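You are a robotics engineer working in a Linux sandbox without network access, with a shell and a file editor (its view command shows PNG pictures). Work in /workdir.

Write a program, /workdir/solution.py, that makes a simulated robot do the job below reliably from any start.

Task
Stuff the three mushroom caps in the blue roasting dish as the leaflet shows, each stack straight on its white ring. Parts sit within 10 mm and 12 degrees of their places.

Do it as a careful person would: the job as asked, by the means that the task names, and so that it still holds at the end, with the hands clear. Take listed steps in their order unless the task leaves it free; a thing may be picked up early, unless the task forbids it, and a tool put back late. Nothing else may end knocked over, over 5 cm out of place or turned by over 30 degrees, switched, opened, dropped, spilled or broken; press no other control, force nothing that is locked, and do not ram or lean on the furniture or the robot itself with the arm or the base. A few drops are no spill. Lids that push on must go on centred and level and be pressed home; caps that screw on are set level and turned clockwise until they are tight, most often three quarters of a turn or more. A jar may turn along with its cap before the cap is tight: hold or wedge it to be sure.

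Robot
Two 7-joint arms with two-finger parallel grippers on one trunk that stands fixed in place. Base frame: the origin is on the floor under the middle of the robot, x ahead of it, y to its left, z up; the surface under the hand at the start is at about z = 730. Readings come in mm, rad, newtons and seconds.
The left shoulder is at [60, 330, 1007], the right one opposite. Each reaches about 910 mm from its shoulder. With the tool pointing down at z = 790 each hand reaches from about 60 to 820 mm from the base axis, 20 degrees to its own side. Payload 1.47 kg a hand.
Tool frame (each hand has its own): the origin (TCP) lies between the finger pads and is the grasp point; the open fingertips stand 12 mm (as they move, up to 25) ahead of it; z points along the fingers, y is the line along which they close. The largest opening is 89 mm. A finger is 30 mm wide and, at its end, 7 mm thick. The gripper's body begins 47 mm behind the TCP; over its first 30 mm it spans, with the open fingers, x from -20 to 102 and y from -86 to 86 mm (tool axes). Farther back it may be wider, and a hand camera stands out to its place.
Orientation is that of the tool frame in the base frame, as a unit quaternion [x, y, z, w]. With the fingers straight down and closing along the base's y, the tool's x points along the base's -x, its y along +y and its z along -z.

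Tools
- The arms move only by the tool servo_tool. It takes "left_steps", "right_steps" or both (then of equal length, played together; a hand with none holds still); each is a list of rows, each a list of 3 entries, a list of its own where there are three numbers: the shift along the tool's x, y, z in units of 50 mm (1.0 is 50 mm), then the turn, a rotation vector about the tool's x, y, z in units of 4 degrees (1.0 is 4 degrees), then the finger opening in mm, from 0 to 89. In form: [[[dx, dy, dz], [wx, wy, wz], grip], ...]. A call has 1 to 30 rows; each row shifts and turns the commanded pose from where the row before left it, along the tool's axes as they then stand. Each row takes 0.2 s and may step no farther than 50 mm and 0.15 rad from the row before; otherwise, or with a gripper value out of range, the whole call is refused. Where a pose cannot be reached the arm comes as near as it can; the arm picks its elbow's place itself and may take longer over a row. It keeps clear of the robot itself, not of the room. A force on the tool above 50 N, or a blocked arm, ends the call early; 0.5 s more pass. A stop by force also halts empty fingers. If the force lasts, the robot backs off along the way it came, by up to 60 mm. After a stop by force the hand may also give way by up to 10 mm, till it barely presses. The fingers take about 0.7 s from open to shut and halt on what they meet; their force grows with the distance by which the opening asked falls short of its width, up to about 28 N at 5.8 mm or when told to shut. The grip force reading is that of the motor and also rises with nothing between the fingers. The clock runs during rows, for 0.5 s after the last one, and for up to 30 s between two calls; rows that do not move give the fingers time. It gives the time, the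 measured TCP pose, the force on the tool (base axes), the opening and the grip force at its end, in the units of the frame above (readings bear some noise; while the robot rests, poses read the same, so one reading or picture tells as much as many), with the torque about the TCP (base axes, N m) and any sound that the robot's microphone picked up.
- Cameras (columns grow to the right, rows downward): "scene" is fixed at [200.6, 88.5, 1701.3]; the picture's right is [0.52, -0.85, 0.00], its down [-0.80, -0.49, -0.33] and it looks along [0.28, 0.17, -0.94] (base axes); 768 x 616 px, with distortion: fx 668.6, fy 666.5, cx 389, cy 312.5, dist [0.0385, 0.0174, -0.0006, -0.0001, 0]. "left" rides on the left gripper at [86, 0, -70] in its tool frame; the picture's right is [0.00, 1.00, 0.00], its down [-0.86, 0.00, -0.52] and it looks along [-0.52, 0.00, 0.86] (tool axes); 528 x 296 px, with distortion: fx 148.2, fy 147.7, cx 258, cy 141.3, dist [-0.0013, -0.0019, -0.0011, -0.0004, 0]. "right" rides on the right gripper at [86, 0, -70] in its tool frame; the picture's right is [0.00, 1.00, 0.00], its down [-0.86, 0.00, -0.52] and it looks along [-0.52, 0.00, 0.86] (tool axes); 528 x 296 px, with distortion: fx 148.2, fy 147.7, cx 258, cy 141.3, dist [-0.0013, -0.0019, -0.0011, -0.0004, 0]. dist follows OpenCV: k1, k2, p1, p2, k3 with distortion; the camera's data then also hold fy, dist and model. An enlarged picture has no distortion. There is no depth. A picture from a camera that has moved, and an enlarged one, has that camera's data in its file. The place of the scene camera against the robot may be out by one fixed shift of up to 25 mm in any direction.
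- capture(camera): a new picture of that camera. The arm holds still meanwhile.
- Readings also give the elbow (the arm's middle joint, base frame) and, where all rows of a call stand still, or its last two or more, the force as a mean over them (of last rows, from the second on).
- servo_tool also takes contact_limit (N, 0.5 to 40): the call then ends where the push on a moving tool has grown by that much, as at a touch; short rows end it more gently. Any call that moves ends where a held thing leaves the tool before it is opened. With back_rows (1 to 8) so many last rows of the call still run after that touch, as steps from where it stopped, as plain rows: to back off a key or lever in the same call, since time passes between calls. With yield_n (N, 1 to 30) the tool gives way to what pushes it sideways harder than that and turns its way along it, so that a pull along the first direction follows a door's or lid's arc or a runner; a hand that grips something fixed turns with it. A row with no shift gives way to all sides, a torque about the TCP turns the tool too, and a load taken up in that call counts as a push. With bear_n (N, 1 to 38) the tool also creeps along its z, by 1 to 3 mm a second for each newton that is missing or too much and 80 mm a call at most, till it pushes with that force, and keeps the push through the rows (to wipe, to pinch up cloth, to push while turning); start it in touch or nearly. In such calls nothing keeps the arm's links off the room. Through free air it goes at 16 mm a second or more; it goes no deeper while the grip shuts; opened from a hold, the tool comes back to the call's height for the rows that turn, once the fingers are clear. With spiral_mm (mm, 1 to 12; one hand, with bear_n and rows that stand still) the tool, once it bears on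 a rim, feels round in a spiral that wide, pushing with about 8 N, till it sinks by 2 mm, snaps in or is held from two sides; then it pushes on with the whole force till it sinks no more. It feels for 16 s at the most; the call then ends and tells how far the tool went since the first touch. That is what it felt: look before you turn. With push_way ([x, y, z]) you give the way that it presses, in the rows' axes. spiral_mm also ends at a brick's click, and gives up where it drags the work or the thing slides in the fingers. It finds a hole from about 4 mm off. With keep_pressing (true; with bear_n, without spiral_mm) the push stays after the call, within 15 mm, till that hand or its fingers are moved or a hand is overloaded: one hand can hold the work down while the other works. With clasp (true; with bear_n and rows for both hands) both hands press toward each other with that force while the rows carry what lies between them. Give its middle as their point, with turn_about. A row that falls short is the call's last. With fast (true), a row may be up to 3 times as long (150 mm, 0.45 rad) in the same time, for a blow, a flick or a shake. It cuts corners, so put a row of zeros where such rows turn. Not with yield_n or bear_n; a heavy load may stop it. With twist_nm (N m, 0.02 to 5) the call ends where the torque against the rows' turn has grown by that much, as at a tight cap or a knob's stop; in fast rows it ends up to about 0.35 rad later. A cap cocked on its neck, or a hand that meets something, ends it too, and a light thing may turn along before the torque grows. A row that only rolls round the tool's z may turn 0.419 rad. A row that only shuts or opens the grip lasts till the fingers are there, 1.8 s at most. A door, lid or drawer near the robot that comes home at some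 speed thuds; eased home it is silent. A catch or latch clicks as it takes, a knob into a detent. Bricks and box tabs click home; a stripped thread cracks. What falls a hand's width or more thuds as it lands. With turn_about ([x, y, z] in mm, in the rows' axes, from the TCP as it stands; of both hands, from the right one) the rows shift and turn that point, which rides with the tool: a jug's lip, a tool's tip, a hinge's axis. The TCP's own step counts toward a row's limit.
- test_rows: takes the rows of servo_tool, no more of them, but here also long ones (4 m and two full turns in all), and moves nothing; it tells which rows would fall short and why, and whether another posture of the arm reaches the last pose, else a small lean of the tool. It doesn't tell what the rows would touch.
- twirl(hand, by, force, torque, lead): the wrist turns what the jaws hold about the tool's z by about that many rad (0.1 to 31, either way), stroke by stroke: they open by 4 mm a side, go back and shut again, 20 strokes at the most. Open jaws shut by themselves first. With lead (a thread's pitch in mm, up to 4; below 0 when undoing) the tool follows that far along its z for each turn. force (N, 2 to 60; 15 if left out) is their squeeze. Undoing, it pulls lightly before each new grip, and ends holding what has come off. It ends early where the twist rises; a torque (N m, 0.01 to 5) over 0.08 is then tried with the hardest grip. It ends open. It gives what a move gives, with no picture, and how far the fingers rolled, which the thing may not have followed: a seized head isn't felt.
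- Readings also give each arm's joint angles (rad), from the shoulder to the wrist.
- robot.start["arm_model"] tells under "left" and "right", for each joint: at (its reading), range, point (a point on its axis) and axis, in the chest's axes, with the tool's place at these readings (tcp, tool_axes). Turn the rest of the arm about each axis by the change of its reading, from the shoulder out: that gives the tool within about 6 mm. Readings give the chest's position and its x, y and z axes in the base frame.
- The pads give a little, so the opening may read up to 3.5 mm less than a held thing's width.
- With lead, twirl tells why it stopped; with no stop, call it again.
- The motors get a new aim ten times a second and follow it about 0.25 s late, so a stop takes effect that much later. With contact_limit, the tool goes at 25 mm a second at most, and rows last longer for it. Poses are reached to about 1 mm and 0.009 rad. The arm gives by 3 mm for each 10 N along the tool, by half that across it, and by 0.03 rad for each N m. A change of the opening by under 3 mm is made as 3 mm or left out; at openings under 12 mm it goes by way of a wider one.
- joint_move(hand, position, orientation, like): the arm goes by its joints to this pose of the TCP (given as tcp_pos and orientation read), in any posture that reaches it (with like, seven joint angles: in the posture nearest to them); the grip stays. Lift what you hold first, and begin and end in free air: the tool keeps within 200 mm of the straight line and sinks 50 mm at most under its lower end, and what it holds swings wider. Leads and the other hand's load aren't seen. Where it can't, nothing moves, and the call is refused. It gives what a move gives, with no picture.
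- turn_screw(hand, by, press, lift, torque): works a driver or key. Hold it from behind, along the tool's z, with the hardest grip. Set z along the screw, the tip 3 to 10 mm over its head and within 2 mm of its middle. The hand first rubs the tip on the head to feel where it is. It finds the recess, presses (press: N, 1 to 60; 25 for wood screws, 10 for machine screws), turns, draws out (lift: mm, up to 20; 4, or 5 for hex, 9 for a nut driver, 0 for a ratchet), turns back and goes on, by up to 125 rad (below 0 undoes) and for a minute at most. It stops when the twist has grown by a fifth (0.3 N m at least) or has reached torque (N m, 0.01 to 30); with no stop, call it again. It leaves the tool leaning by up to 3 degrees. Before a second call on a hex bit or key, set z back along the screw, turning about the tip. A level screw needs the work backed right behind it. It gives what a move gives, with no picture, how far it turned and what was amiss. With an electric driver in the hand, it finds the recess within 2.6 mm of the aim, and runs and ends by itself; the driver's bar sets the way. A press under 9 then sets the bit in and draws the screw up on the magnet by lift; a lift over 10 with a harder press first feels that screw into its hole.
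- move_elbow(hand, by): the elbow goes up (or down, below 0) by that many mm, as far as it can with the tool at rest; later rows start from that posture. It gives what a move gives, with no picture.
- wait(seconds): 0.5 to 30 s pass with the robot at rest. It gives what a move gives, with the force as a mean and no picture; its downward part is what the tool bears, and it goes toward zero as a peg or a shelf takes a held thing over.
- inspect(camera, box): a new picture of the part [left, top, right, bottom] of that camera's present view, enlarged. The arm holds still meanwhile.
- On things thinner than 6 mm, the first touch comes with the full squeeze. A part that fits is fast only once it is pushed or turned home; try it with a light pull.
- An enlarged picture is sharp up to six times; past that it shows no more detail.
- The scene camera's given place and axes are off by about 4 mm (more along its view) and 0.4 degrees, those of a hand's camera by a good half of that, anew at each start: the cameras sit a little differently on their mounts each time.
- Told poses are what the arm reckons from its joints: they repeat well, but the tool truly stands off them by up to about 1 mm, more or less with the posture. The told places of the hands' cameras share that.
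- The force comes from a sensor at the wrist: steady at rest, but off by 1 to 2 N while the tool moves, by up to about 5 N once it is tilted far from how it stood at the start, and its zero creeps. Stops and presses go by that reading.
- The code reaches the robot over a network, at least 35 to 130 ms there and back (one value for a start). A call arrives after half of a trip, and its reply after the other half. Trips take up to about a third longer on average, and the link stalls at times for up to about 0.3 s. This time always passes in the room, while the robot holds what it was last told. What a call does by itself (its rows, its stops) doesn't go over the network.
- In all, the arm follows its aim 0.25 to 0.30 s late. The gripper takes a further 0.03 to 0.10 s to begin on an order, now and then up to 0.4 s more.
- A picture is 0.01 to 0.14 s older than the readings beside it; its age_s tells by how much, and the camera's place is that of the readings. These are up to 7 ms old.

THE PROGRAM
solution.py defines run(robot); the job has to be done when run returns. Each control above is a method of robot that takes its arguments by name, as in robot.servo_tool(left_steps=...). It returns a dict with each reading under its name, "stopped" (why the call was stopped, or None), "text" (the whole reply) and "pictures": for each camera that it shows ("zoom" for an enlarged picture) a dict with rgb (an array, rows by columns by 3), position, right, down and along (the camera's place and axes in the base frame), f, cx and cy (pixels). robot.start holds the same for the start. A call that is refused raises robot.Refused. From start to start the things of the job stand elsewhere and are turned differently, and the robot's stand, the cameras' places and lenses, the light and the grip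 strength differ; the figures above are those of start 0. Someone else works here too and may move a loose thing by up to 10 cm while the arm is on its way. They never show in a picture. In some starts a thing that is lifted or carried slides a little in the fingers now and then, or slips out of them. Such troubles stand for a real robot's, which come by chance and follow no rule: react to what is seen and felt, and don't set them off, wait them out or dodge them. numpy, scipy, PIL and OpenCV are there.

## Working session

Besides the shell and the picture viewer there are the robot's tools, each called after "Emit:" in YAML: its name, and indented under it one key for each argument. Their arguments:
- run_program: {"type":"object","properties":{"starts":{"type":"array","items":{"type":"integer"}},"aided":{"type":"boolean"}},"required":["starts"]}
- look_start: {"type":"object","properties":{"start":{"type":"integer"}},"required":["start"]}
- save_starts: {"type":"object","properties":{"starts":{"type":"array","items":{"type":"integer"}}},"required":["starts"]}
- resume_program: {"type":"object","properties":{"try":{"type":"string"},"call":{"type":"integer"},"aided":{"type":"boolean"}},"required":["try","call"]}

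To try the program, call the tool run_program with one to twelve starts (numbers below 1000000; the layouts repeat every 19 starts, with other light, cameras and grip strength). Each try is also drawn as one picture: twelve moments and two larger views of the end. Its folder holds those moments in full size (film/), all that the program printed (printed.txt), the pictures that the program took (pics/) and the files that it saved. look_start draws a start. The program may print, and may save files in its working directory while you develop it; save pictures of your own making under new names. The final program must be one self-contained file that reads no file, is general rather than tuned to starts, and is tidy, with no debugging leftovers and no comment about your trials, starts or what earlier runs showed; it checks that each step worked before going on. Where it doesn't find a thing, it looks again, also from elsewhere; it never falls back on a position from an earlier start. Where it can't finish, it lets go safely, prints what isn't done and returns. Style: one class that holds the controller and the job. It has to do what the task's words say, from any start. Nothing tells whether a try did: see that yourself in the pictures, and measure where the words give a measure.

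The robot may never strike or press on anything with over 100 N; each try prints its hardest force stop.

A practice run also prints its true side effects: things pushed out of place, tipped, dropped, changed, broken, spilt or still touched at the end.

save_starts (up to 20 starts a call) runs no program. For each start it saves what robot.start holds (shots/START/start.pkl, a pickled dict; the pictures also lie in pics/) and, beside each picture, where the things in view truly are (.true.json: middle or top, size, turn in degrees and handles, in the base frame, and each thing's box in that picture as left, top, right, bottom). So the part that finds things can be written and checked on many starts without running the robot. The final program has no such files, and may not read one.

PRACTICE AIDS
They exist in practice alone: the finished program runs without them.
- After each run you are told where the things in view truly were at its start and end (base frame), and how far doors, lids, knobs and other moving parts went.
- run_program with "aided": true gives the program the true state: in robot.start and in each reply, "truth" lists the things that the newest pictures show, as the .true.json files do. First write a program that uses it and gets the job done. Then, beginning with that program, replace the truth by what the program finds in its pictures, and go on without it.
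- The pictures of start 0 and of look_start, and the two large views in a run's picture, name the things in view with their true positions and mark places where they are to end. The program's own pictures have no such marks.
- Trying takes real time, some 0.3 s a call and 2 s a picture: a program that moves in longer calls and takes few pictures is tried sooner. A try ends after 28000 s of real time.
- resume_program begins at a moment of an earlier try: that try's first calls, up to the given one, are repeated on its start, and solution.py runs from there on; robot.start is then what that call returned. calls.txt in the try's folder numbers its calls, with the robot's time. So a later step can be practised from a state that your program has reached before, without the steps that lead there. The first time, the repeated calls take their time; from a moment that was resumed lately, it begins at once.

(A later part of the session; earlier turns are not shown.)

Emit:
run_program:
  starts: [247,248,249,250,251,252,253,254,255,256,259,262]
  aided: true

```text
start 247: the program ran to its end; ended at 976 s after 926 calls; force stops 0; side effects: none; picture: runs/031_start247/film.png
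truly, at the start (base frame, mm): roasting dish middle [638.0, 213.0, 741.0], turned -93.0 degrees; mushroom cap middle [485.0, 366.0, 745.0], turned 91.0 degrees; lamb patty middle [464.0, -48.0, 747.0], turned 89.0 degrees; tomato slice middle [404.0, 467.0, 736.0], turned -14.0 degrees; goat cheese round middle [324.0, 52.0, 746.0], turned -164.0 degrees; mushroom cap middle [479.0, 202.0, 745.0], turned 126.0 degrees; lamb patty middle [547.0, -80.0, 747.0], turned 8.0 degrees; tomato slice middle [326.0, 220.0, 745.0], turned 149.0 degrees; goat cheese round middle [332.0, -21.0, 748.0], turned -52.0 degrees; mushroom cap middle [469.0, 58.0, 745.0], turned -175.0 degrees; lamb patty middle [644.0, -41.0, 747.0], turned -46.0 degrees; tomato slice middle [367.0, 134.0, 746.0], turned 140.0 degrees; goat cheese round middle [399.0, -100.0, 748.0], turned 163.0 degrees; lamb skewer middle [594.0, 487.0, 829.0], turned 90.0 degrees; lamb skewer middle [658.0, 487.0, 829.0], turned 137.0 degrees; lamb skewer middle [589.0, 551.0, 829.0], turned -176.0 degrees
truly, at the end (base frame, mm): roasting dish middle [638.0, 213.0, 741.0], turned -93.0 degrees; mushroom cap middle [643.0, 320.0, 750.0], turned 90.0 degrees; lamb patty middle [643.0, 320.0, 758.0], turned 159.0 degrees; tomato slice middle [643.0, 320.0, 774.0], turned -39.0 degrees; goat cheese round middle [637.0, 212.0, 788.0], turned -168.0 degrees; mushroom cap middle [639.0, 210.0, 751.0], turned 179.0 degrees; lamb patty middle [634.0, 103.0, 760.0], turned 93.0 degrees; tomato slice middle [633.0, 105.0, 775.0], turned 172.0 degrees; goat cheese round middle [632.0, 105.0, 789.0], turned 28.0 degrees; mushroom cap middle [634.0, 91.0, 753.0], turned -170.0 degrees; lamb patty middle [640.0, 209.0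, 759.0], turned 35.0 degrees; tomato slice middle [639.0, 211.0, 774.0], turned 160.0 degrees; goat cheese round middle [644.0, 319.0, 788.0], turned -147.0 degrees; mixing wheel middle [392.0, -375.0, 754.0], turned 90.0 degrees; lamb skewer middle [589.0, 551.0, 829.0], turned -176.0 degrees; lamb skewer middle [591.0, 613.0, 829.0], turned -82.0 degrees

start 248: the program ran to its end; ended at 729 s after 655 calls; force stops 0; side effects: none; picture: runs/031_start248/film.png
truly, at the start (base frame, mm): roasting dish middle [695.0, 112.0, 741.0], turned -93.0 degrees; mushroom cap middle [544.0, 244.0, 745.0], turned 97.0 degrees; lamb patty middle [493.0, -162.0, 747.0], turned -76.0 degrees; tomato slice middle [417.0, 200.0, 746.0], turned 90.0 degrees; goat cheese round middle [383.0, -17.0, 748.0], turned 108.0 degrees; mushroom cap middle [543.0, 103.0, 745.0], turned 161.0 degrees; lamb patty middle [606.0, -156.0, 747.0], turned 164.0 degrees; tomato slice middle [385.0, 68.0, 746.0], turned 63.0 degrees; goat cheese round middle [373.0, -106.0, 746.0], turned -119.0 degrees; mushroom cap middle [520.0, -39.0, 745.0], turned -170.0 degrees; lamb patty middle [708.0, -188.0, 747.0], turned 39.0 degrees; tomato slice middle [506.0, 368.0, 736.0], turned 176.0 degrees; goat cheese round middle [364.0, -177.0, 743.0], turned -76.0 degrees; shaker lid middle [527.0, -382.0, 766.0], turned 90.0 degrees; spout cap middle [442.0, -390.0, 748.0], turned 90.0 degrees; patty board middle [606.0, -156.0, 734.0], turned -86.0 degrees
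truly, at the end (base frame, mm): roasting dish middle [695.0, 112.0, 741.0], turned -93.0 degrees; mushroom cap middle [699.0, 220.0, 751.0], turned -124.0 degrees; lamb patty middle [697.0, 113.0, 758.0], turned 14.0 degrees; tomato slice middle [697.0, 114.0, 774.0], turned 130.0 degrees; goat cheese round middle [697.0, 114.0, 788.0], turned -172.0 degrees; mushroom cap middle [693.0, 5.0, 751.0], turned -118.0 degrees; lamb patty middle [700.0, 220.0, 758.0], turned 144.0 degrees; tomato slice middle [701.0, 221.0, 774.0], turned 22.0 degrees; goat cheese round middle [702.0, 219.0, 788.0], turned -2.0 degrees; mushroom cap middle [697.0, 111.0, 750.0], turned -99.0 degrees; lamb patty middle [693.0, 5.0, 759.0], turned 28.0 degrees; tomato slice middle [692.0, 6.0, 774.0], turned -44.0 degrees; goat cheese round middle [691.0, 7.0, 788.0], turned 124.0 degrees; mixing wheel middle [442.0, -475.0, 754.0], turned 90.0 degrees; spout cap middle [442.0, -390.0, 748.0], turned 90.0 degrees; drying board middle [487.0, -430.0, 739.0], turned -90.0 degrees

start 249: the program ran to its end; ended at 843 s after 781 calls; force stops 0; side effects: none; picture: runs/031_start249/film.png
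truly, at the start (base frame, mm): roasting dish middle [579.0, 31.0, 741.0], turned -88.0 degrees; mushroom cap middle [420.0, 105.0, 745.0], turned 90.0 degrees; lamb patty middle [414.0, -299.0, 745.0], turned 27.0 degrees; tomato slice middle [324.0, 208.0, 736.0], turned 90.0 degrees; goat cheese round middle [317.0, -145.0, 748.0], turned 90.0 degrees; mushroom cap middle [420.0, -17.0, 745.0], turned 140.0 degrees; lamb patty middle [529.0, -281.0, 747.0], turned -142.0 degrees; tomato slice middle [287.0, 120.0, 746.0], turned -73.0 degrees; goat cheese round middle [317.0, -211.0, 748.0], turned 90.0 degrees; mushroom cap middle [420.0, -139.0, 745.0], turned -170.0 degrees; lamb patty middle [705.0, -274.0, 739.0], turned -156.0 degrees; tomato slice middle [317.0, -66.0, 746.0], turned 140.0 degrees; goat cheese round middle [317.0, -277.0, 748.0], turned 90.0 degrees; lamb skewer middle [544.0, 287.0, 829.0], turned 90.0 degrees; patty board middle [500.0, -243.0, 734.0], turned -90.0 degrees; lamb skewer middle [608.0, 288.0, 829.0], turned 137.0 degrees
truly, at the end (base frame, mm): roasting dish middle [579.0, 31.0, 741.0], turned -88.0 degrees; mushroom cap middle [582.0, -76.0, 750.0], turned 70.0 degrees; lamb patty middle [581.0, -76.0, 758.0], turned -22.0 degrees; tomato slice middle [578.0, 138.0, 774.0], turned 70.0 degrees; goat cheese round middle [578.0, 138.0, 788.0], turned 160.0 degrees; mushroom cap middle [578.0, 139.0, 750.0], turned -140.0 degrees; lamb patty middle [580.0, 30.0, 758.0], turned 177.0 degrees; tomato slice middle [581.0, 31.0, 774.0], turned 7.0 degrees; goat cheese round middle [581.0, -75.0, 788.0], turned 44.0 degrees; mushroom cap middle [580.0, 30.0, 750.0], turned -171.0 degrees; lamb patty middle [578.0, 138.0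, 758.0], turned -103.0 degrees; tomato slice middle [581.0, -74.0, 774.0], turned 40.0 degrees; goat cheese round middle [579.0, 30.0, 788.0], turned 70.0 degrees; mixing wheel middle [342.0, -575.0, 754.0], turned 90.0 degrees; spout cap middle [342.0, -490.0, 748.0], turned 90.0 degrees; drying board middle [387.0, -530.0, 739.0], turned -90.0 degrees

start 250: the program ran to its end; ended at 752 s after 708 calls; force stops 0; side effects: none; picture: runs/031_start250/film.png
truly, at the start (base frame, mm): roasting dish middle [581.0, 155.0, 741.0], turned -93.0 degrees; mushroom cap middle [420.0, 255.0, 745.0], turned 90.0 degrees; lamb patty middle [417.0, -93.0, 747.0], turned 90.0 degrees; tomato slice middle [296.0, 312.0, 741.0], turned 60.0 degrees; goat cheese round middle [413.0, -158.0, 738.0], turned -93.0 degrees; mushroom cap middle [420.0, 133.0, 745.0], turned 140.0 degrees; lamb patty middle [501.0, -138.0, 747.0], turned -1.0 degrees; tomato slice middle [303.0, 188.0, 746.0], turned 95.0 degrees; goat cheese round middle [317.0, -61.0, 748.0], turned 90.0 degrees; mushroom cap middle [420.0, 11.0, 745.0], turned -170.0 degrees; lamb patty middle [602.0, -134.0, 747.0], turned -177.0 degrees; tomato slice middle [295.0, 99.0, 746.0], turned -180.0 degrees; goat cheese round middle [270.0, -157.0, 745.0], turned -164.0 degrees; lamb skewer middle [544.0, 437.0, 829.0], turned 90.0 degrees; lamb skewer middle [608.0, 438.0, 829.0], turned 137.0 degrees; lamb skewer middle [539.0, 501.0, 829.0], turned -176.0 degrees
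truly, at the end (base frame, mm): roasting dish middle [581.0, 155.0, 741.0], turned -93.0 degrees; mushroom cap middle [581.0, 153.0, 750.0], turned 70.0 degrees; lamb patty middle [588.0, 260.0, 758.0], turned 180.0 degrees; tomato slice middle [576.0, 49.0, 774.0], turned -19.0 degrees; goat cheese round middle [572.0, 48.0, 788.0], turned -153.0 degrees; mushroom cap middle [588.0, 260.0, 750.0], turned 118.0 degrees; lamb patty middle [581.0, 153.0, 758.0], turned -81.0 degrees; tomato slice middle [578.0, 153.0, 774.0], turned 134.0 degrees; goat cheese round middle [578.0, 153.0, 788.0], turned -172.0 degrees; mushroom cap middle [575.0, 47.0, 750.0], turned -140.0 degrees; lamb patty middle [576.0, 46.0, 758.0], turned 82.0 degrees; tomato slice middle [588.0, 261.0, 774.0], turned -169.0 degrees; goat cheese round middle [586.0, 259.0, 788.0], turned -176.0 degrees; mixing wheel middle [342.0, -425.0, 754.0], turned 90.0 degrees; lamb skewer middle [541.0, 564.0, 829.0], turned -82.0 degrees; lamb skewer middle [539.0, 501.0, 829.0], turned -176.0 degrees

start 251: the program ran to its end; ended at 801 s after 731 calls; force stops 0; side effects: none; picture: runs/031_start251/film.png
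truly, at the start (base frame, mm): roasting dish middle [691.0, 135.0, 741.0], turned -90.0 degrees; mushroom cap middle [559.0, 309.0, 745.0], turned 96.0 degrees; lamb patty middle [510.0, -149.0, 745.0], turned 172.0 degrees; tomato slice middle [417.0, 250.0, 746.0], turned 90.0 degrees; goat cheese round middle [417.0, 5.0, 748.0], turned 90.0 degrees; mushroom cap middle [533.0, 144.0, 745.0], turned 147.0 degrees; lamb patty middle [600.0, -93.0, 747.0], turned 160.0 degrees; tomato slice middle [454.0, 382.0, 736.0], turned 170.0 degrees; goat cheese round middle [417.0, -61.0, 748.0], turned 90.0 degrees; mushroom cap middle [543.0, 13.0, 745.0], turned 177.0 degrees; lamb patty middle [765.0, -122.0, 739.0], turned 168.0 degrees; tomato slice middle [417.0, 84.0, 746.0], turned 140.0 degrees; goat cheese round middle [388.0, -143.0, 748.0], turned 70.0 degrees; patty board middle [600.0, -93.0, 734.0], turned -90.0 degrees; topping board middle [417.0, 65.0, 735.0], turned -90.0 degrees; shaker lid middle [527.0, -332.0, 766.0], turned 90.0 degrees
truly, at the end (base frame, mm): roasting dish middle [691.0, 135.0, 741.0], turned -90.0 degrees; mushroom cap middle [692.0, 243.0, 750.0], turned 23.0 degrees; lamb patty middle [688.0, 134.0, 758.0], turned -99.0 degrees; tomato slice middle [689.0, 134.0, 774.0], turned 150.0 degrees; goat cheese round middle [687.0, 137.0, 788.0], turned -112.0 degrees; mushroom cap middle [694.0, 27.0, 751.0], turned -155.0 degrees; lamb patty middle [690.0, 244.0, 758.0], turned -143.0 degrees; tomato slice middle [690.0, 243.0, 774.0], turned -171.0 degrees; goat cheese round middle [688.0, 243.0, 788.0], turned 171.0 degrees; mushroom cap middle [689.0, 134.0, 750.0], turned -131.0 degrees; lamb patty middle [693.0, 26.0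, 759.0], turned 169.0 degrees; tomato slice middle [692.0, 29.0, 774.0], turned 180.0 degrees; goat cheese round middle [692.0, 30.0, 788.0], turned 29.0 degrees; mixing wheel middle [442.0, -425.0, 754.0], turned 90.0 degrees; spout cap middle [442.0, -340.0, 748.0], turned 90.0 degrees; sealing ring middle [527.0, -425.0, 750.0], turned 90.0 degrees

start 252: the program ran to its end; ended at 761 s after 671 calls; force stops 0; side effects: none; picture: runs/031_start252/film.png
truly, at the start (base frame, mm): roasting dish middle [533.0, 56.0, 741.0], turned -95.0 degrees; mushroom cap middle [383.0, 203.0, 745.0], turned 79.0 degrees; lamb patty middle [393.0, -198.0, 747.0], turned 88.0 degrees; tomato slice middle [270.0, 182.0, 746.0], turned 30.0 degrees; goat cheese round middle [267.0, -95.0, 748.0], turned 90.0 degrees; mushroom cap middle [371.0, 62.0, 745.0], turned 153.0 degrees; lamb patty middle [476.0, -201.0, 747.0], turned 158.0 degrees; tomato slice middle [224.0, 92.0, 744.0], turned 175.0 degrees; goat cheese round middle [252.0, -160.0, 748.0], turned 8.0 degrees; mushroom cap middle [370.0, -89.0, 745.0], turned -170.0 degrees; lamb patty middle [559.0, -203.0, 747.0], turned -132.0 degrees; tomato slice middle [267.0, -16.0, 746.0], turned 140.0 degrees; goat cheese round middle [267.0, -227.0, 748.0], turned 90.0 degrees; lamb skewer middle [494.0, 337.0, 829.0], turned 90.0 degrees; lamb skewer middle [558.0, 337.0, 829.0], turned 137.0 degrees; lamb skewer middle [489.0, 401.0, 829.0], turned -176.0 degrees
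truly, at the end (base frame, mm): roasting dish middle [533.0, 56.0, 741.0], turned -95.0 degrees; mushroom cap middle [542.0, 163.0, 750.0], turned 140.0 degrees; lamb patty middle [540.0, 162.0, 758.0], turned 68.0 degrees; tomato slice middle [524.0, -49.0, 774.0], turned 69.0 degrees; goat cheese round middle [532.0, 56.0, 788.0], turned 39.0 degrees; mushroom cap middle [533.0, 56.0, 750.0], turned -137.0 degrees; lamb patty middle [534.0, 58.0, 758.0], turned 107.0 degrees; tomato slice middle [541.0, 162.0, 774.0], turned 176.0 degrees; goat cheese round middle [539.0, 162.0, 788.0], turned 108.0 degrees; mushroom cap middle [525.0, -51.0, 750.0], turned 151.0 degrees; lamb patty middle [524.0, -51.0, 758.0], turned -112.0 degrees; tomato slice middle [533.0, 58.0, 774.0], turned -150.0 degrees; goat cheese round middle [523.0, -50.0, 788.0], turned 61.0 degrees; mixing wheel middle [292.0, -525.0, 754.0], turned 90.0 degrees; sealing ring middle [377.0, -525.0, 750.0], turned 90.0 degrees; spout cap middle [292.0, -440.0, 748.0], turned 90.0 degrees

start 253: the program ran to its end; ended at 904 s after 848 calls; force stops 0; side effects: none; picture: runs/031_start253/film.png
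truly, at the start (base frame, mm): roasting dish middle [729.0, 204.0, 741.0], turned -88.0 degrees; mushroom cap middle [570.0, 305.0, 745.0], turned 90.0 degrees; lamb patty middle [580.0, -61.0, 747.0], turned 91.0 degrees; tomato slice middle [507.0, 477.0, 736.0], turned 69.0 degrees; goat cheese round middle [467.0, 55.0, 748.0], turned 90.0 degrees; mushroom cap middle [570.0, 183.0, 745.0], turned 140.0 degrees; lamb patty middle [663.0, -60.0, 747.0], turned 161.0 degrees; tomato slice middle [467.0, 217.0, 746.0], turned 115.0 degrees; goat cheese round middle [438.0, -17.0, 748.0], turned 1.0 degrees; mushroom cap middle [585.0, 57.0, 745.0], turned -174.0 degrees; lamb patty middle [782.0, -98.0, 747.0], turned -7.0 degrees; tomato slice middle [467.0, 134.0, 746.0], turned 140.0 degrees; goat cheese round middle [440.0, -94.0, 748.0], turned -159.0 degrees; spout cap middle [492.0, -290.0, 748.0], turned 90.0 degrees; shaker lid middle [577.0, -282.0, 766.0], turned 90.0 degrees; patty board middle [663.0, -60.0, 734.0], turned -89.0 degrees
truly, at the end (base frame, mm): roasting dish middle [729.0, 204.0, 741.0], turned -88.0 degrees; mushroom cap middle [734.0, 97.0, 751.0], turned 100.0 degrees; lamb patty middle [729.0, 312.0, 758.0], turned -11.0 degrees; tomato slice middle [728.0, 312.0, 774.0], turned 89.0 degrees; goat cheese round middle [727.0, 310.0, 788.0], turned 110.0 degrees; mushroom cap middle [731.0, 205.0, 750.0], turned -120.0 degrees; lamb patty middle [732.0, 206.0, 758.0], turned -130.0 degrees; tomato slice middle [731.0, 204.0, 774.0], turned 126.0 degrees; goat cheese round middle [728.0, 204.0, 788.0], turned 81.0 degrees; mushroom cap middle [728.0, 311.0, 751.0], turned 134.0 degrees; lamb patty middle [735.0, 96.0, 759.0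], turned 4.0 degrees; tomato slice middle [733.0, 98.0, 774.0], turned 134.0 degrees; goat cheese round middle [733.0, 97.0, 788.0], turned -69.0 degrees; mixing wheel middle [492.0, -375.0, 754.0], turned 90.0 degrees

start 254: the program ran to its end; ended at 739 s after 671 calls; force stops 0; side effects: none; picture: runs/031_start254/film.png
truly, at the start (base frame, mm): roasting dish middle [651.0, 135.0, 741.0], turned -87.0 degrees; mushroom cap middle [474.0, 327.0, 745.0], turned 86.0 degrees; lamb patty middle [465.0, -144.0, 747.0], turned 61.0 degrees; tomato slice middle [359.0, 363.0, 736.0], turned 140.0 degrees; goat cheese round middle [348.0, -10.0, 748.0], turned -157.0 degrees; mushroom cap middle [477.0, 165.0, 745.0], turned 143.0 degrees; lamb patty middle [559.0, -96.0, 747.0], turned 161.0 degrees; tomato slice middle [367.0, 167.0, 746.0], turned 115.0 degrees; goat cheese round middle [367.0, -74.0, 748.0], turned 1.0 degrees; mushroom cap middle [498.0, 29.0, 745.0], turned -176.0 degrees; lamb patty middle [667.0, -148.0, 745.0], turned 174.0 degrees; tomato slice middle [326.0, 71.0, 745.0], turned 95.0 degrees; goat cheese round middle [332.0, -148.0, 748.0], turned -40.0 degrees; lamb skewer middle [594.0, 437.0, 829.0], turned 90.0 degrees; lamb skewer middle [658.0, 438.0, 829.0], turned 137.0 degrees; patty board middle [559.0, -96.0, 734.0], turned -89.0 degrees
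truly, at the end (base frame, mm): roasting dish middle [651.0, 135.0, 741.0], turned -87.0 degrees; mushroom cap middle [646.0, 239.0, 751.0], turned 175.0 degrees; lamb patty middle [647.0, 239.0, 758.0], turned 152.0 degrees; tomato slice middle [658.0, 29.0, 774.0], turned 140.0 degrees; goat cheese round middle [650.0, 134.0, 788.0], turned -97.0 degrees; mushroom cap middle [652.0, 133.0, 751.0], turned 125.0 degrees; lamb patty middle [653.0, 133.0, 758.0], turned -73.0 degrees; tomato slice middle [647.0, 240.0, 774.0], turned 135.0 degrees; goat cheese round middle [646.0, 240.0, 788.0], turned 70.0 degrees; mushroom cap middle [658.0, 27.0, 750.0], turned -114.0 degrees; lamb patty middle [658.0, 28.0, 758.0], turned 91.0 degrees; tomato slice middle [652.0, 134.0, 774.0], turned 106.0 degrees; goat cheese round middle [655.0, 29.0, 788.0], turned -80.0 degrees; mixing wheel middle [392.0, -425.0, 754.0], turned 90.0 degrees; sealing ring middle [477.0, -425.0, 750.0], turned 90.0 degrees; spout cap middle [392.0, -340.0, 748.0], turned 90.0 degrees

start 255: the program ran to its end; ended at 812 s after 749 calls; force stops 0; side effects: none; picture: runs/031_start255/film.png
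truly, at the start (base frame, mm): roasting dish middle [691.0, 110.0, 741.0], turned -96.0 degrees; mushroom cap middle [528.0, 267.0, 745.0], turned 87.0 degrees; lamb patty middle [515.0, -198.0, 747.0], turned 9.0 degrees; tomato slice middle [382.0, 184.0, 746.0], turned -160.0 degrees; goat cheese round middle [417.0, -45.0, 748.0], turned 90.0 degrees; mushroom cap middle [524.0, 127.0, 745.0], turned 140.0 degrees; lamb patty middle [607.0, -211.0, 745.0], turned -22.0 degrees; tomato slice middle [498.0, 414.0, 736.0], turned 132.0 degrees; goat cheese round middle [417.0, -111.0, 748.0], turned 90.0 degrees; mushroom cap middle [520.0, -32.0, 745.0], turned 174.0 degrees; lamb patty middle [738.0, -213.0, 744.0], turned 33.0 degrees; tomato slice middle [417.0, 34.0, 746.0], turned 140.0 degrees; goat cheese round middle [417.0, -177.0, 748.0], turned 90.0 degrees; topping board middle [417.0, 15.0, 735.0], turned -90.0 degrees; shaker lid middle [527.0, -382.0, 766.0], turned 90.0 degrees; spout cap middle [442.0, -390.0, 748.0], turned 90.0 degrees
truly, at the end (base frame, mm): roasting dish middle [691.0, 110.0, 741.0], turned -96.0 degrees; mushroom cap middle [693.0, 111.0, 750.0], turned 166.0 degrees; lamb patty middle [703.0, 218.0, 758.0], turned 89.0 degrees; tomato slice middle [703.0, 217.0, 774.0], turned -150.0 degrees; goat cheese round middle [700.0, 216.0, 788.0], turned 160.0 degrees; mushroom cap middle [683.0, 3.0, 751.0], turned -156.0 degrees; lamb patty middle [682.0, 2.0, 759.0], turned -125.0 degrees; tomato slice middle [691.0, 111.0, 774.0], turned 89.0 degrees; goat cheese round middle [690.0, 110.0, 788.0], turned 171.0 degrees; mushroom cap middle [703.0, 217.0, 750.0], turned -60.0 degrees; lamb patty middle [692.0, 112.0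, 758.0], turned -27.0 degrees; tomato slice middle [682.0, 3.0, 774.0], turned 170.0 degrees; goat cheese round middle [679.0, 3.0, 788.0], turned 19.0 degrees; mixing wheel middle [442.0, -475.0, 754.0], turned 90.0 degrees; spout cap middle [442.0, -390.0, 748.0], turned 90.0 degrees; drying board middle [487.0, -430.0, 739.0], turned -90.0 degrees

start 256: the program ran to its end; ended at 769 s after 683 calls; force stops 0; side effects: none; picture: runs/031_start256/film.png
truly, at the start (base frame, mm): roasting dish middle [726.0, 97.0, 741.0], turned -94.0 degrees; mushroom cap middle [580.0, 169.0, 745.0], turned 81.0 degrees; lamb patty middle [550.0, -219.0, 747.0], turned -105.0 degrees; tomato slice middle [421.0, 187.0, 744.0], turned 134.0 degrees; goat cheese round middle [467.0, -95.0, 748.0], turned 90.0 degrees; mushroom cap middle [570.0, 33.0, 745.0], turned 140.0 degrees; lamb patty middle [650.0, -193.0, 747.0], turned 160.0 degrees; tomato slice middle [467.0, 67.0, 746.0], turned 115.0 degrees; goat cheese round middle [467.0, -161.0, 748.0], turned 90.0 degrees; mushroom cap middle [570.0, -89.0, 745.0], turned -170.0 degrees; lamb patty middle [741.0, -244.0, 746.0], turned -79.0 degrees; tomato slice middle [467.0, -16.0, 746.0], turned 140.0 degrees; goat cheese round middle [466.0, -240.0, 748.0], turned 65.0 degrees; topping board middle [467.0, -35.0, 735.0], turned -90.0 degrees; lamb skewer middle [694.0, 337.0, 829.0], turned 90.0 degrees; patty board middle [650.0, -193.0, 734.0], turned -90.0 degrees
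truly, at the end (base frame, mm): roasting dish middle [726.0, 97.0, 741.0], turned -94.0 degrees; mushroom cap middle [728.0, 98.0, 751.0], turned -1.0 degrees; lamb patty middle [735.0, 204.0, 758.0], turned -135.0 degrees; tomato slice middle [736.0, 204.0, 774.0], turned 55.0 degrees; goat cheese round middle [735.0, 203.0, 788.0], turned 110.0 degrees; mushroom cap middle [735.0, 204.0, 750.0], turned 149.0 degrees; lamb patty middle [723.0, -12.0, 759.0], turned 109.0 degrees; tomato slice middle [721.0, -9.0, 774.0], turned 75.0 degrees; goat cheese round middle [727.0, 96.0, 788.0], turned 180.0 degrees; mushroom cap middle [722.0, -10.0, 751.0], turned -119.0 degrees; lamb patty middle [728.0, 98.0, 759.0], turned -129.0 degrees; tomato slice middle [727.0, 97.0, 774.0], turned -139.0 degrees; goat cheese round middle [720.0, -10.0, 788.0], turned 55.0 degrees; mixing wheel middle [492.0, -525.0, 754.0], turned 90.0 degrees; spout cap middle [492.0, -440.0, 748.0], turned 90.0 degrees; drying board middle [537.0, -480.0, 739.0], turned -90.0 degrees

start 259: the program ran to its end; ended at 694 s after 667 calls; force stops 0; side effects: none; picture: runs/031_start259/film.png
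truly, at the start (base frame, mm): roasting dish middle [575.0, 124.0, 741.0], turned -91.0 degrees; mushroom cap middle [431.0, 223.0, 745.0], turned 77.0 degrees; lamb patty middle [413.0, -200.0, 745.0], turned -12.0 degrees; tomato slice middle [301.0, 221.0, 746.0], turned 39.0 degrees; goat cheese round middle [317.0, -45.0, 748.0], turned 90.0 degrees; mushroom cap middle [420.0, 83.0, 745.0], turned 140.0 degrees; lamb patty middle [515.0, -144.0, 747.0], turned -102.0 degrees; tomato slice middle [277.0, 120.0, 746.0], turned 102.0 degrees; goat cheese round middle [317.0, -111.0, 748.0], turned 90.0 degrees; mushroom cap middle [440.0, -39.0, 745.0], turned -176.0 degrees; lamb patty middle [607.0, -197.0, 745.0], turned -63.0 degrees; tomato slice middle [317.0, 34.0, 746.0], turned 140.0 degrees; goat cheese round middle [340.0, -204.0, 748.0], turned -163.0 degrees; patty board middle [500.0, -143.0, 734.0], turned -90.0 degrees; shaker lid middle [427.0, -382.0, 766.0], turned 90.0 degrees; shaker beaker middle [530.0, -480.0, 796.0], turned -90.0 degrees
truly, at the end (base frame, mm): roasting dish middle [575.0, 124.0, 741.0], turned -91.0 degrees; mushroom cap middle [576.0, 122.0, 750.0], turned 68.0 degrees; lamb patty middle [576.0, 122.0, 758.0], turned -93.0 degrees; tomato slice middle [575.0, 124.0, 774.0], turned 60.0 degrees; goat cheese round middle [572.0, 230.0, 788.0], turned 161.0 degrees; mushroom cap middle [576.0, 231.0, 750.0], turned 180.0 degrees; lamb patty middle [576.0, 232.0, 758.0], turned -51.0 degrees; tomato slice middle [576.0, 231.0, 774.0], turned 61.0 degrees; goat cheese round middle [574.0, 122.0, 788.0], turned 180.0 degrees; mushroom cap middle [574.0, 15.0, 750.0], turned -165.0 degrees; lamb patty middle [575.0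, 16.0, 758.0], turned -153.0 degrees; tomato slice middle [574.0, 16.0, 774.0], turned -159.0 degrees; goat cheese round middle [573.0, 16.0, 788.0], turned 176.0 degrees; mixing wheel middle [342.0, -475.0, 754.0], turned 90.0 degrees; sealing ring middle [427.0, -475.0, 750.0], turned 90.0 degrees; spout cap middle [342.0, -390.0, 748.0], turned 90.0 degrees

start 262: the program ran to its end; ended at 785 s after 711 calls; force stops 0; side effects: none; picture: runs/031_start262/film.png
truly, at the start (base frame, mm): roasting dish middle [623.0, 77.0, 741.0], turned -90.0 degrees; mushroom cap middle [477.0, 180.0, 745.0], turned 84.0 degrees; lamb patty middle [437.0, -251.0, 744.0], turned 23.0 degrees; tomato slice middle [337.0, 167.0, 746.0], turned -70.0 degrees; goat cheese round middle [367.0, -95.0, 748.0], turned 90.0 degrees; mushroom cap middle [470.0, 33.0, 745.0], turned 140.0 degrees; lamb patty middle [533.0, -195.0, 747.0], turned -152.0 degrees; tomato slice middle [367.0, 67.0, 746.0], turned 115.0 degrees; goat cheese round middle [348.0, -156.0, 748.0], turned 76.0 degrees; mushroom cap middle [483.0, -85.0, 745.0], turned -176.0 degrees; lamb patty middle [651.0, -216.0, 747.0], turned -71.0 degrees; tomato slice middle [320.0, -27.0, 743.0], turned -29.0 degrees; goat cheese round middle [318.0, -236.0, 744.0], turned -12.0 degrees; lamb skewer middle [594.0, 337.0, 829.0], turned 90.0 degrees; topping board middle [367.0, -35.0, 735.0], turned -90.0 degrees; patty board middle [550.0, -193.0, 734.0], turned -90.0 degrees
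truly, at the end (base frame, mm): roasting dish middle [623.0, 77.0, 741.0], turned -90.0 degrees; mushroom cap middle [622.0, 185.0, 751.0], turned -165.0 degrees; lamb patty middle [625.0, -31.0, 758.0], turned 103.0 degrees; tomato slice middle [624.0, -32.0, 774.0], turned 0.0 degrees; goat cheese round middle [623.0, 185.0, 788.0], turned 130.0 degrees; mushroom cap middle [625.0, 79.0, 750.0], turned -172.0 degrees; lamb patty middle [620.0, 185.0, 759.0], turned -132.0 degrees; tomato slice middle [624.0, 79.0, 774.0], turned 175.0 degrees; goat cheese round middle [624.0, -31.0, 788.0], turned 66.0 degrees; mushroom cap middle [625.0, -30.0, 750.0], turned 125.0 degrees; lamb patty middle [624.0, 81.0, 758.0], turned -51.0 degrees; tomato slice middle [623.0, 186.0, 774.0], turned -87.0 degrees; goat cheese round middle [621.0, 78.0, 788.0], turned -10.0 degrees; mixing wheel middle [392.0, -525.0, 754.0], turned 90.0 degrees; spout cap middle [392.0, -440.0, 748.0], turned 90.0 degrees; drying board middle [437.0, -480.0, 739.0], turned -90.0 degrees
```

```bash
cd /workdir/runs/031_start247; grep -v "fit seat_shift\|fit check_hold\|> pick\|> deliver\|jaws\|fit pick" log.txt | cut -c1-210 | sed -n 8,150p; cat printed.txt
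```

```text
  51   59.9     fit read_seat ring 3 q 0.69 [639.3 210.5 736.9] tilt 0 from guess [ 5.3 -2.5 -0.1] err [ 1.3 -2.5 -0.1] tt 0 
  51   59.9   < read_seat True cpu 0.9 
  51   59.9   > read_seat (array([637.7, 317.9, 752. ]), [], False)
  60   67.7     fit read_seat cap 3 q 0.82 [644.9 316.2 727.9] tilt 4 from guess [  7.2  -1.7 -22.6] err [159.9 -49.8 -17.1] tt 0 
  60   67.7     fit read_seat ring 3 q 0.71 [644.3 316.4 737. ] tilt 0 from guess [ 6.7 -1.6  0. ] err [ 0.8 -1.5  0. ] tt 0 
  60   67.7   < read_seat True cpu 0.9 
  60   67.7 < survey True cpu 9.1 [('tomato', [364.0, 135.0, 746.0], 1.0), ('tomato', [324.0, 221.0, 746.0], 0.98), ('cheese', [330.0, -19.0, 747.0], 0.95), ('patty', [542.0, -79.0, 746.0], 0.93), ('cheese', [3
  60   67.7 > stack_one cap [464.   55.  741.7] -> [634.3 104.7 737. ]
  69   74.2   fit locate cap 3 q 0.71 [470.3  55.  746. ] tilt 2 from guess [6.3 0.  4.3] err [ 1.3 -3.   1. ] tt 0 
  82   91.7   < pick ('left', 'cost 0.2', array([ 0. , 43.5, 28.6]), array([-0., -0., -1.]), 'yaw 140') cpu 0.3 
  94  104.8   < deliver True cpu 0.3 
  94  104.8   > read_seat (array([634.3, 104.7, 737. ]), [], True)
 104  110.5     fit read_seat cap 3 q 0.70 [635.  101.9 751.3] tilt 1 from guess [ 0.7 -2.8  0.8] err [ 1.  -3.1  1.3] tt 0 
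 104  110.5   < read_seat True cpu 0.4 
 104  110.5 < stack_one True cpu 2.7 
 104  110.5 > stack_one cap [474.  199.  741.7] -> [639.3 210.5 736.9]
 113  115.6   fit locate cap 3 q 0.72 [480.6 199.8 746.2] tilt 0 from guess [6.6 0.8 4.5] err [ 1.6 -2.2  1.2] tt 0 
 126  131.8   < pick ('left', 'cost 0.9', array([ 0. , 43.5, 28.6]), array([-0., -0., -1.]), 'yaw 140') cpu 0.3 
 134  141.3     STOP left stopped in row 8 (left hand): the force on the tool changed by as much as was asked; the commanded pose now li [633.5 250.8 779.3]
 138  146.0   < deliver True cpu 0.3 
 138  146.0   > read_seat (array([639.3, 210.5, 736.9]), [], True)
 148  151.6     fit read_seat cap 3 q 0.73 [641.5 207.5 750.7] tilt 1 from guess [ 2.2 -3.   0.2] err [ 2.5 -2.5 -0.3] tt 1 
 148  151.6   < read_seat True cpu 0.4 
 148  151.6 < stack_one True cpu 2.9 
 148  151.6 > stack_one cap [482.  365.  741.7] -> [644.3 316.4 737. ]
 157  157.8   fit locate cap 3 q 0.74 [488.3 365.  746.2] tilt 1 from guess [ 6.3 -0.   4.5] err [ 3.3 -1.   1.2] tt 0 
 170  175.4   < pick ('left', 'cost 1.4', array([  0. , -43.5,  28.6]), array([-0., -0., -1.]), 'yaw 220') cpu 0.3 
 182  188.9   < deliver True cpu 0.3 
 182  188.9   > read_seat (array([644.3, 316.4, 737. ]), [], True)
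 192  196.1     fit read_seat cap 3 q 0.70 [644.6 317.5 750.4] tilt 1 from guess [ 0.3  1.1 -0.1] err [ 1.6 -2.5  0.4] tt 0 
 192  196.1   < read_seat True cpu 0.4 
 192  196.1 < stack_one True cpu 2.7 
 192  196.1 > stack_one patty [460.  -47.  745.7] -> [644.3 316.4 737. ]
 201  204.1   fit locate patty 3 q 0.58 [464.2 -50.1 748.1] tilt 0 from guess [ 4.2 -3.1  2.4] err [ 0.2 -2.1  1.1] tt 0 
 214  220.3   < pick ('left', 'cost 0.6', array([-0.,  0., 18.]), array([ 0.,  0., -1.]), 'yaw 110') cpu 0.5 
 226  235.0   < deliver True cpu 0.3 
 226  235.0   > read_seat (array([644.3, 316.4, 737. ]), ['cap'], True)
 236  244.1     fit read_seat patty 3 q 0.62 [642.7 318.7 759.6] tilt 11 from guess [-1.9  1.2  1.1] err [-0.3 -1.3  1.6] tt 0 
 236  244.1   < read_seat True cpu 0.5 
 236  244.1 < stack_one True cpu 3.2 
 236  244.1 > stack_one patty [640.  -39.  745.7] -> [639.3 210.5 736.9]
 249  258.4   fit locate patty 3 q 0.65 [646.2 -39.5 747.7] tilt 1 from guess [ 6.2 -0.5  2. ] err [2.2 1.5 0.7] tt 0 
 266  286.7   < pick ('left', 'cost 2.3', array([-0.,  0., 18.]), array([ 0.,  0., -1.]), 'yaw 90') cpu 0.7 
 280  302.2   < deliver True cpu 0.3 
 280  302.2   > read_seat (array([639.3, 210.5, 736.9]), ['cap'], True)
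 290  308.2     fit read_seat patty 3 q 0.61 [639.6 206.2 759.2] tilt 10 from guess [-1.9 -1.2  0.7] err [-0.4 -2.8  0.2] tt 1 
 290  308.2   < read_seat True cpu 0.5 
 290  308.2 < stack_one True cpu 3.7 
 290  308.2 > stack_one patty [542.  -79.  745.7] -> [634.3 104.7 737. ]
 303  323.4   fit locate patty 3 q 0.61 [547.7 -79.1 748.1] tilt 4 from guess [ 5.7 -0.1  2.5] err [0.7 1.9 1.1] tt 0 
 320  351.3   < pick ('left', 'cost 2.0', array([-0.,  0., 18.]), array([ 0.,  0., -1.]), 'yaw 90') cpu 0.6 
 332  365.4   < deliver True cpu 0.3 
 332  365.4   > read_seat (array([634.3, 104.7, 737. ]), ['cap'], True)
 342  370.8     fit read_seat patty 3 q 0.64 [637.5  95.1 761. ] tilt 18 from guess [ 2.5 -6.8  2.5] err [ 1.5 -0.9  1. ] tt 14 
 342  370.8   < read_seat True cpu 0.5 
 342  370.8 < stack_one True cpu 3.5 
 351  375.2 fit locate patty 3 q 0.65 [637.7  95.2 761.2] tilt 19 from guess [0.2 0.1 0.2] err [ 1.7 -0.8  1.2] tt 14 
 351  375.2 tilt 19 true 14 
 351  375.2 > mend ('patty', array([637.6,  95.2, 761.3]), array([634.3, 104.7, 737. ]))
 351  375.2   > slide (array([637.6,  95.2, 761.3]), array([634.3, 104.7, 737. ]), array([635. , 101.9, 751.3]))
 356  383.7     STOP left stopped in row 9 (left hand): the force on the tool changed by as much as was asked; the commanded pose now li [637.8  95.4 798.5]
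 358  388.0   < slide True cpu 0.1 
 358  388.0   > read_seat (array([634.3, 104.7, 737. ]), ['cap'], True)
 368  393.6     fit read_seat patty 3 q 0.64 [637.8  95.2 761.5] tilt 19 from guess [ 2.8 -6.7  3. ] err [ 1.8 -1.8  1.5] tt 13 
 368  393.6   < read_seat True cpu 0.5 
 368  393.6 < mend True cpu 0.5 
 377  398.1 fit locate patty 3 q 0.64 [637.8  95.4 760.3] tilt 15 from guess [-0.   0.2 -1.2] err [ 1.8 -1.6  0.3] tt 13 
 377  398.1 tilt 12 true 13 
 377  398.1 > mend ('patty', array([638. ,  95.2, 759.9]), array([634.3, 104.7, 737. ]))
 377  398.1   > slide (array([638. ,  95.2, 759.9]), array([634.3, 104.7, 737. ]), array([635. , 101.9, 751.3]))
 382  406.4     STOP left stopped in row 8 (left hand): the force on the tool changed by as much as was asked; the commanded pose now li [637.7  95.  798.5]
 384  410.7   < slide True cpu 0.1 
 384  410.7   > read_seat (array([634.3, 104.7, 737. ]), ['cap'], True)
 394  417.4     fit read_seat patty 3 q 0.63 [637.4  96.7 762.2] tilt 18 from guess [ 2.4 -5.2  3.7] err [ 1.4 -1.3  2.2] tt 12 
 394  417.4   < read_seat True cpu 0.5 
 394  417.4 < mend True cpu 0.6 
 403  421.8 fit locate patty 3 q 0.65 [637.2  96.8 761.1] tilt 18 from guess [-0.2  0.1 -1.1] err [ 1.2 -1.2  1.1] tt 12 
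 403  421.8 tilt 18 true 12 
 403  421.8 > mend ('patty', array([637.3,  97. , 761.1]), array([634.3, 104.7, 737. ]))
 403  421.8   > slide (array([637.3,  97. , 761.1]), array([634.3, 104.7, 737. ]), array([635. , 101.9, 751.3]))
 408  431.3     STOP left stopped in row 10 (left hand): the force on the tool changed by as much as was asked; the commanded pose now l [637.2  97.1 797.4]
 410  435.2   < slide True cpu 0.1 
 410  435.2   > read_seat (array([634.3, 104.7, 737. ]), ['cap'], True)
 420  441.9     fit read_seat patty 3 q 0.64 [637.2  97.8 761.6] tilt 16 from guess [ 2.2 -4.1  3.1] err [ 1.2 -1.2  1.6] tt 11 
 420  441.9   < read_seat True cpu 0.5 
 420  441.9 < mend True cpu 0.6 
 420  441.9 > stack_one tomato [364.  135.  745.7] -> [639.3 210.5 736.9]
 429  449.4   fit locate tomato 3 q 1.08 [368.3 131.5 746.2] tilt 2 from guess [ 4.3 -3.5  0.6] err [ 1.3 -2.5  0.2] tt 0 
 442  467.0   < pick ('left', 'cost 0.3', array([-0. ,  0. , 19.2]), array([ 0.,  0., -1.]), 'yaw 160') cpu 0.6 
 454  479.9   < deliver True cpu 0.3 
 454  479.9   > read_seat (array([639.3, 210.5, 736.9]), ['cap', 'patty'], True)
 464  486.3     fit read_seat tomato 3 q 0.91 [641.1 209.1 775.1] tilt 4 from guess [1.6 0.7 1.1] err [ 2.1 -1.9  1.1] tt 1 
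 464  486.3   < read_seat True cpu 0.5 
 464  486.3 < stack_one True cpu 3.4 
 464  486.3 > stack_one tomato [400.  461.  745.7] -> [644.3 316.4 737. ]
 473  493.5   fit locate tomato 3 q 1.06 [406.4 464.8 736.8] tilt 1 from guess [ 6.4  3.8 -8.9] err [ 2.4 -2.2  0.8] tt 0 
 477  499.1   < pick None cpu 0.4 
 477  499.1 < stack_one True cpu 2.6 
 477  499.1 > stack_one tomato [324.  221.  745.7] -> [634.3 104.7 737. ]
 487  505.9   fit locate tomato 3 q 1.10 [327.4 217.9 745.2] tilt 21 from guess [ 3.4 -3.1 -0.5] err [ 1.4 -2.1  0.2] tt 22 
 487  505.9   tilt 21 true 22 
 500  521.9   < pick ('left', 'cost 6.3', array([ 8.5,  0. , 21.3]), array([-0.3,  0. , -0.9]), 'yaw 180') cpu 0.6 
 502  525.6     STOP left stopped in row 12 (left hand): the held thing left the tool; the commanded pose is now the measured one [523.4 106.3 819.6]
 507  530.2   < deliver False cpu 0.2 
 507  530.2 < stack_one False cpu 3.1 
 507  530.2 > survey 
 536  563.8   > read_seat (array([634.3, 104.7, 737. ]), ['cap', 'patty'], False)
 545  577.1     fit read_seat tomato 3 q 0.57 [637.8  96.8 765.7] tilt 9 from guess [ 2.1 -4.5 -8.3] err [  -1.2 -114.2   -8.3] tt 1 
 545  577.1     fit read_seat tomato 3 q 0.57 [637.9  96.8 765.6] tilt 9 from guess [ 0.   0.  -0.1] err [  -1.1 -114.2   -8.4] tt 1 
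 545  577.1     fit read_seat patty 3 q 0.63 [637.1  98.9 762.7] tilt 22 from guess [ 2.1 -3.   4.2] err [ 1.1 -0.1  2.7] tt 11 
 545  577.1   < read_seat True cpu 1.1 
 545  577.1   > read_seat (array([639.3, 210.5, 736.9]), ['cap', 'patty', 'tomato'], False)
 554  582.4     fit read_seat tomato 3 q 0.91 [640.4 208.6 775.4] tilt 1 from guess [1.  0.3 1.4] err [ 1.4 -2.4  1.4] tt 1 
 554  582.4   < read_seat True cpu 0.5 
 554  582.4   > read_seat (array([644.3, 316.4, 737. ]), ['cap', 'patty'], False)
 563  588.8     fit read_seat tomato 3 q 0.60 [646.  318.2 763.7] tilt 9 from guess [  2.5   0.7 -10.3] err [  7.  107.2 -10.3] tt 1 
 563  588.8     fit read_seat tomato 3 q 0.60 [646.  318.3 763.7] tilt 9 from guess [-0.1  0.  -0. ] err [  7.  107.3 -10.3] tt 1 
 563  588.8     fit read_seat patty 3 q 0.62 [642.9 318.7 759.6] tilt 12 from guess [-1.8  1.2  1.1] err [-0.1 -1.3  1.6] tt 0 
 563  588.8   < read_seat True cpu 0.9 
 563  588.8 < survey True cpu 9.1 [('cheese', [332.0, -19.0, 747.0], 0.94), ('cheese', [324.0, 55.0, 747.0], 0.93), ('tomato', [458.0, 389.0, 746.0], 0.89), ('tomato', [464.0, 133.0, 746.0], 0.83), ('cheese', [
 563  588.8 > stack_one tomato [458.  389.  745.7] -> [634.2 105.9 738.1]
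 572  597.7   fit locate tomato 3 q 1.06 [466.  395.4 736.7] tilt 1 from guess [ 8.   6.4 -9. ] err [ 3.  -0.6  0.7] tt 0 
 572  597.7   fit locate tomato 3 q 1.06 [466.  395.4 736.7] tilt 0 from guess [ 0.  -0.   0.1] err [ 3.  -0.6  0.7] tt 0 
 585  616.0   < pick ('left', 'cost 0.4', array([-0. ,  0. , 19.2]), array([ 0.,  0., -1.]), 'yaw 180') cpu 0.6 
 591  621.7     STOP left stopped in row 5 (left hand): the held thing left the tool; the commanded pose is now the measured one [588.7 105.3 814.8]
 598  630.5   < deliver True cpu 0.3 
 598  630.5   > read_seat (array([634.2, 105.9, 738.1]), ['cap', 'patty'], True)
 608  636.1     fit read_seat tomato 3 q 0.56 [639.8  97.6 767.5] tilt 7 from guess [ 4.2 -4.8 -6.5] err [87.8 -9.4 19.5] tt 30 
 608  636.1     fit read_seat tomato 3 q 0.55 [639.1  97.2 766. ] tilt 6 from guess [-0.8 -0.4 -1.5] err [87.1 -9.8 18. ] tt 30 
 608  636.1     fit read_seat patty 3 q 0.64 [637.3  98.2 761.8] tilt 17 from guess [ 2.3 -4.8  3.3] err [ 1.3 -0.8  1.8] tt 11 
 608  636.1   < read_seat True cpu 1.1 
 608  636.1 < stack_one True cpu 4.4 
 617  640.8 fit locate patty 3 q 0.64 [637.   97.7 761.4] tilt 16 from guess [-0.2 -0.5 -0.4] err [ 1.  -1.3  1.4] tt 11 
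 617  640.8 tilt 11 true 11 
 617  640.8 > mend ('patty', array([637.1,  97.1, 760.1]), array([634.2, 105.9, 738.1]))
 617  640.8   > slide (array([637.1,  97.1, 760.1]), array([634.2, 105.9, 738.1]), array([634.9, 103. , 751.3]))
 622  649.4     STOP left stopped in row 9 (left hand): the force on the tool changed by as much as was asked; the commanded pose now li [636.8  97.3 797.3]
 624  653.5   < slide True cpu 0.1 
 624  653.5   > read_seat (array([634.2, 105.9, 738.1]), ['cap'], True)
 634  659.1     fit read_seat patty 3 q 0.63 [635.8 101.4 760.8] tilt 14 from guess [ 0.8 -1.6  2.3] err [ 0.8 -1.6  0.8] tt 7 
 634  659.1   < read_seat True cpu 0.5 
 634  659.1 < mend True cpu 0.6 
 634  659.1 > stack_one tomato [464.  133.  745.7] -> [634.2 105.9 738.1]
```

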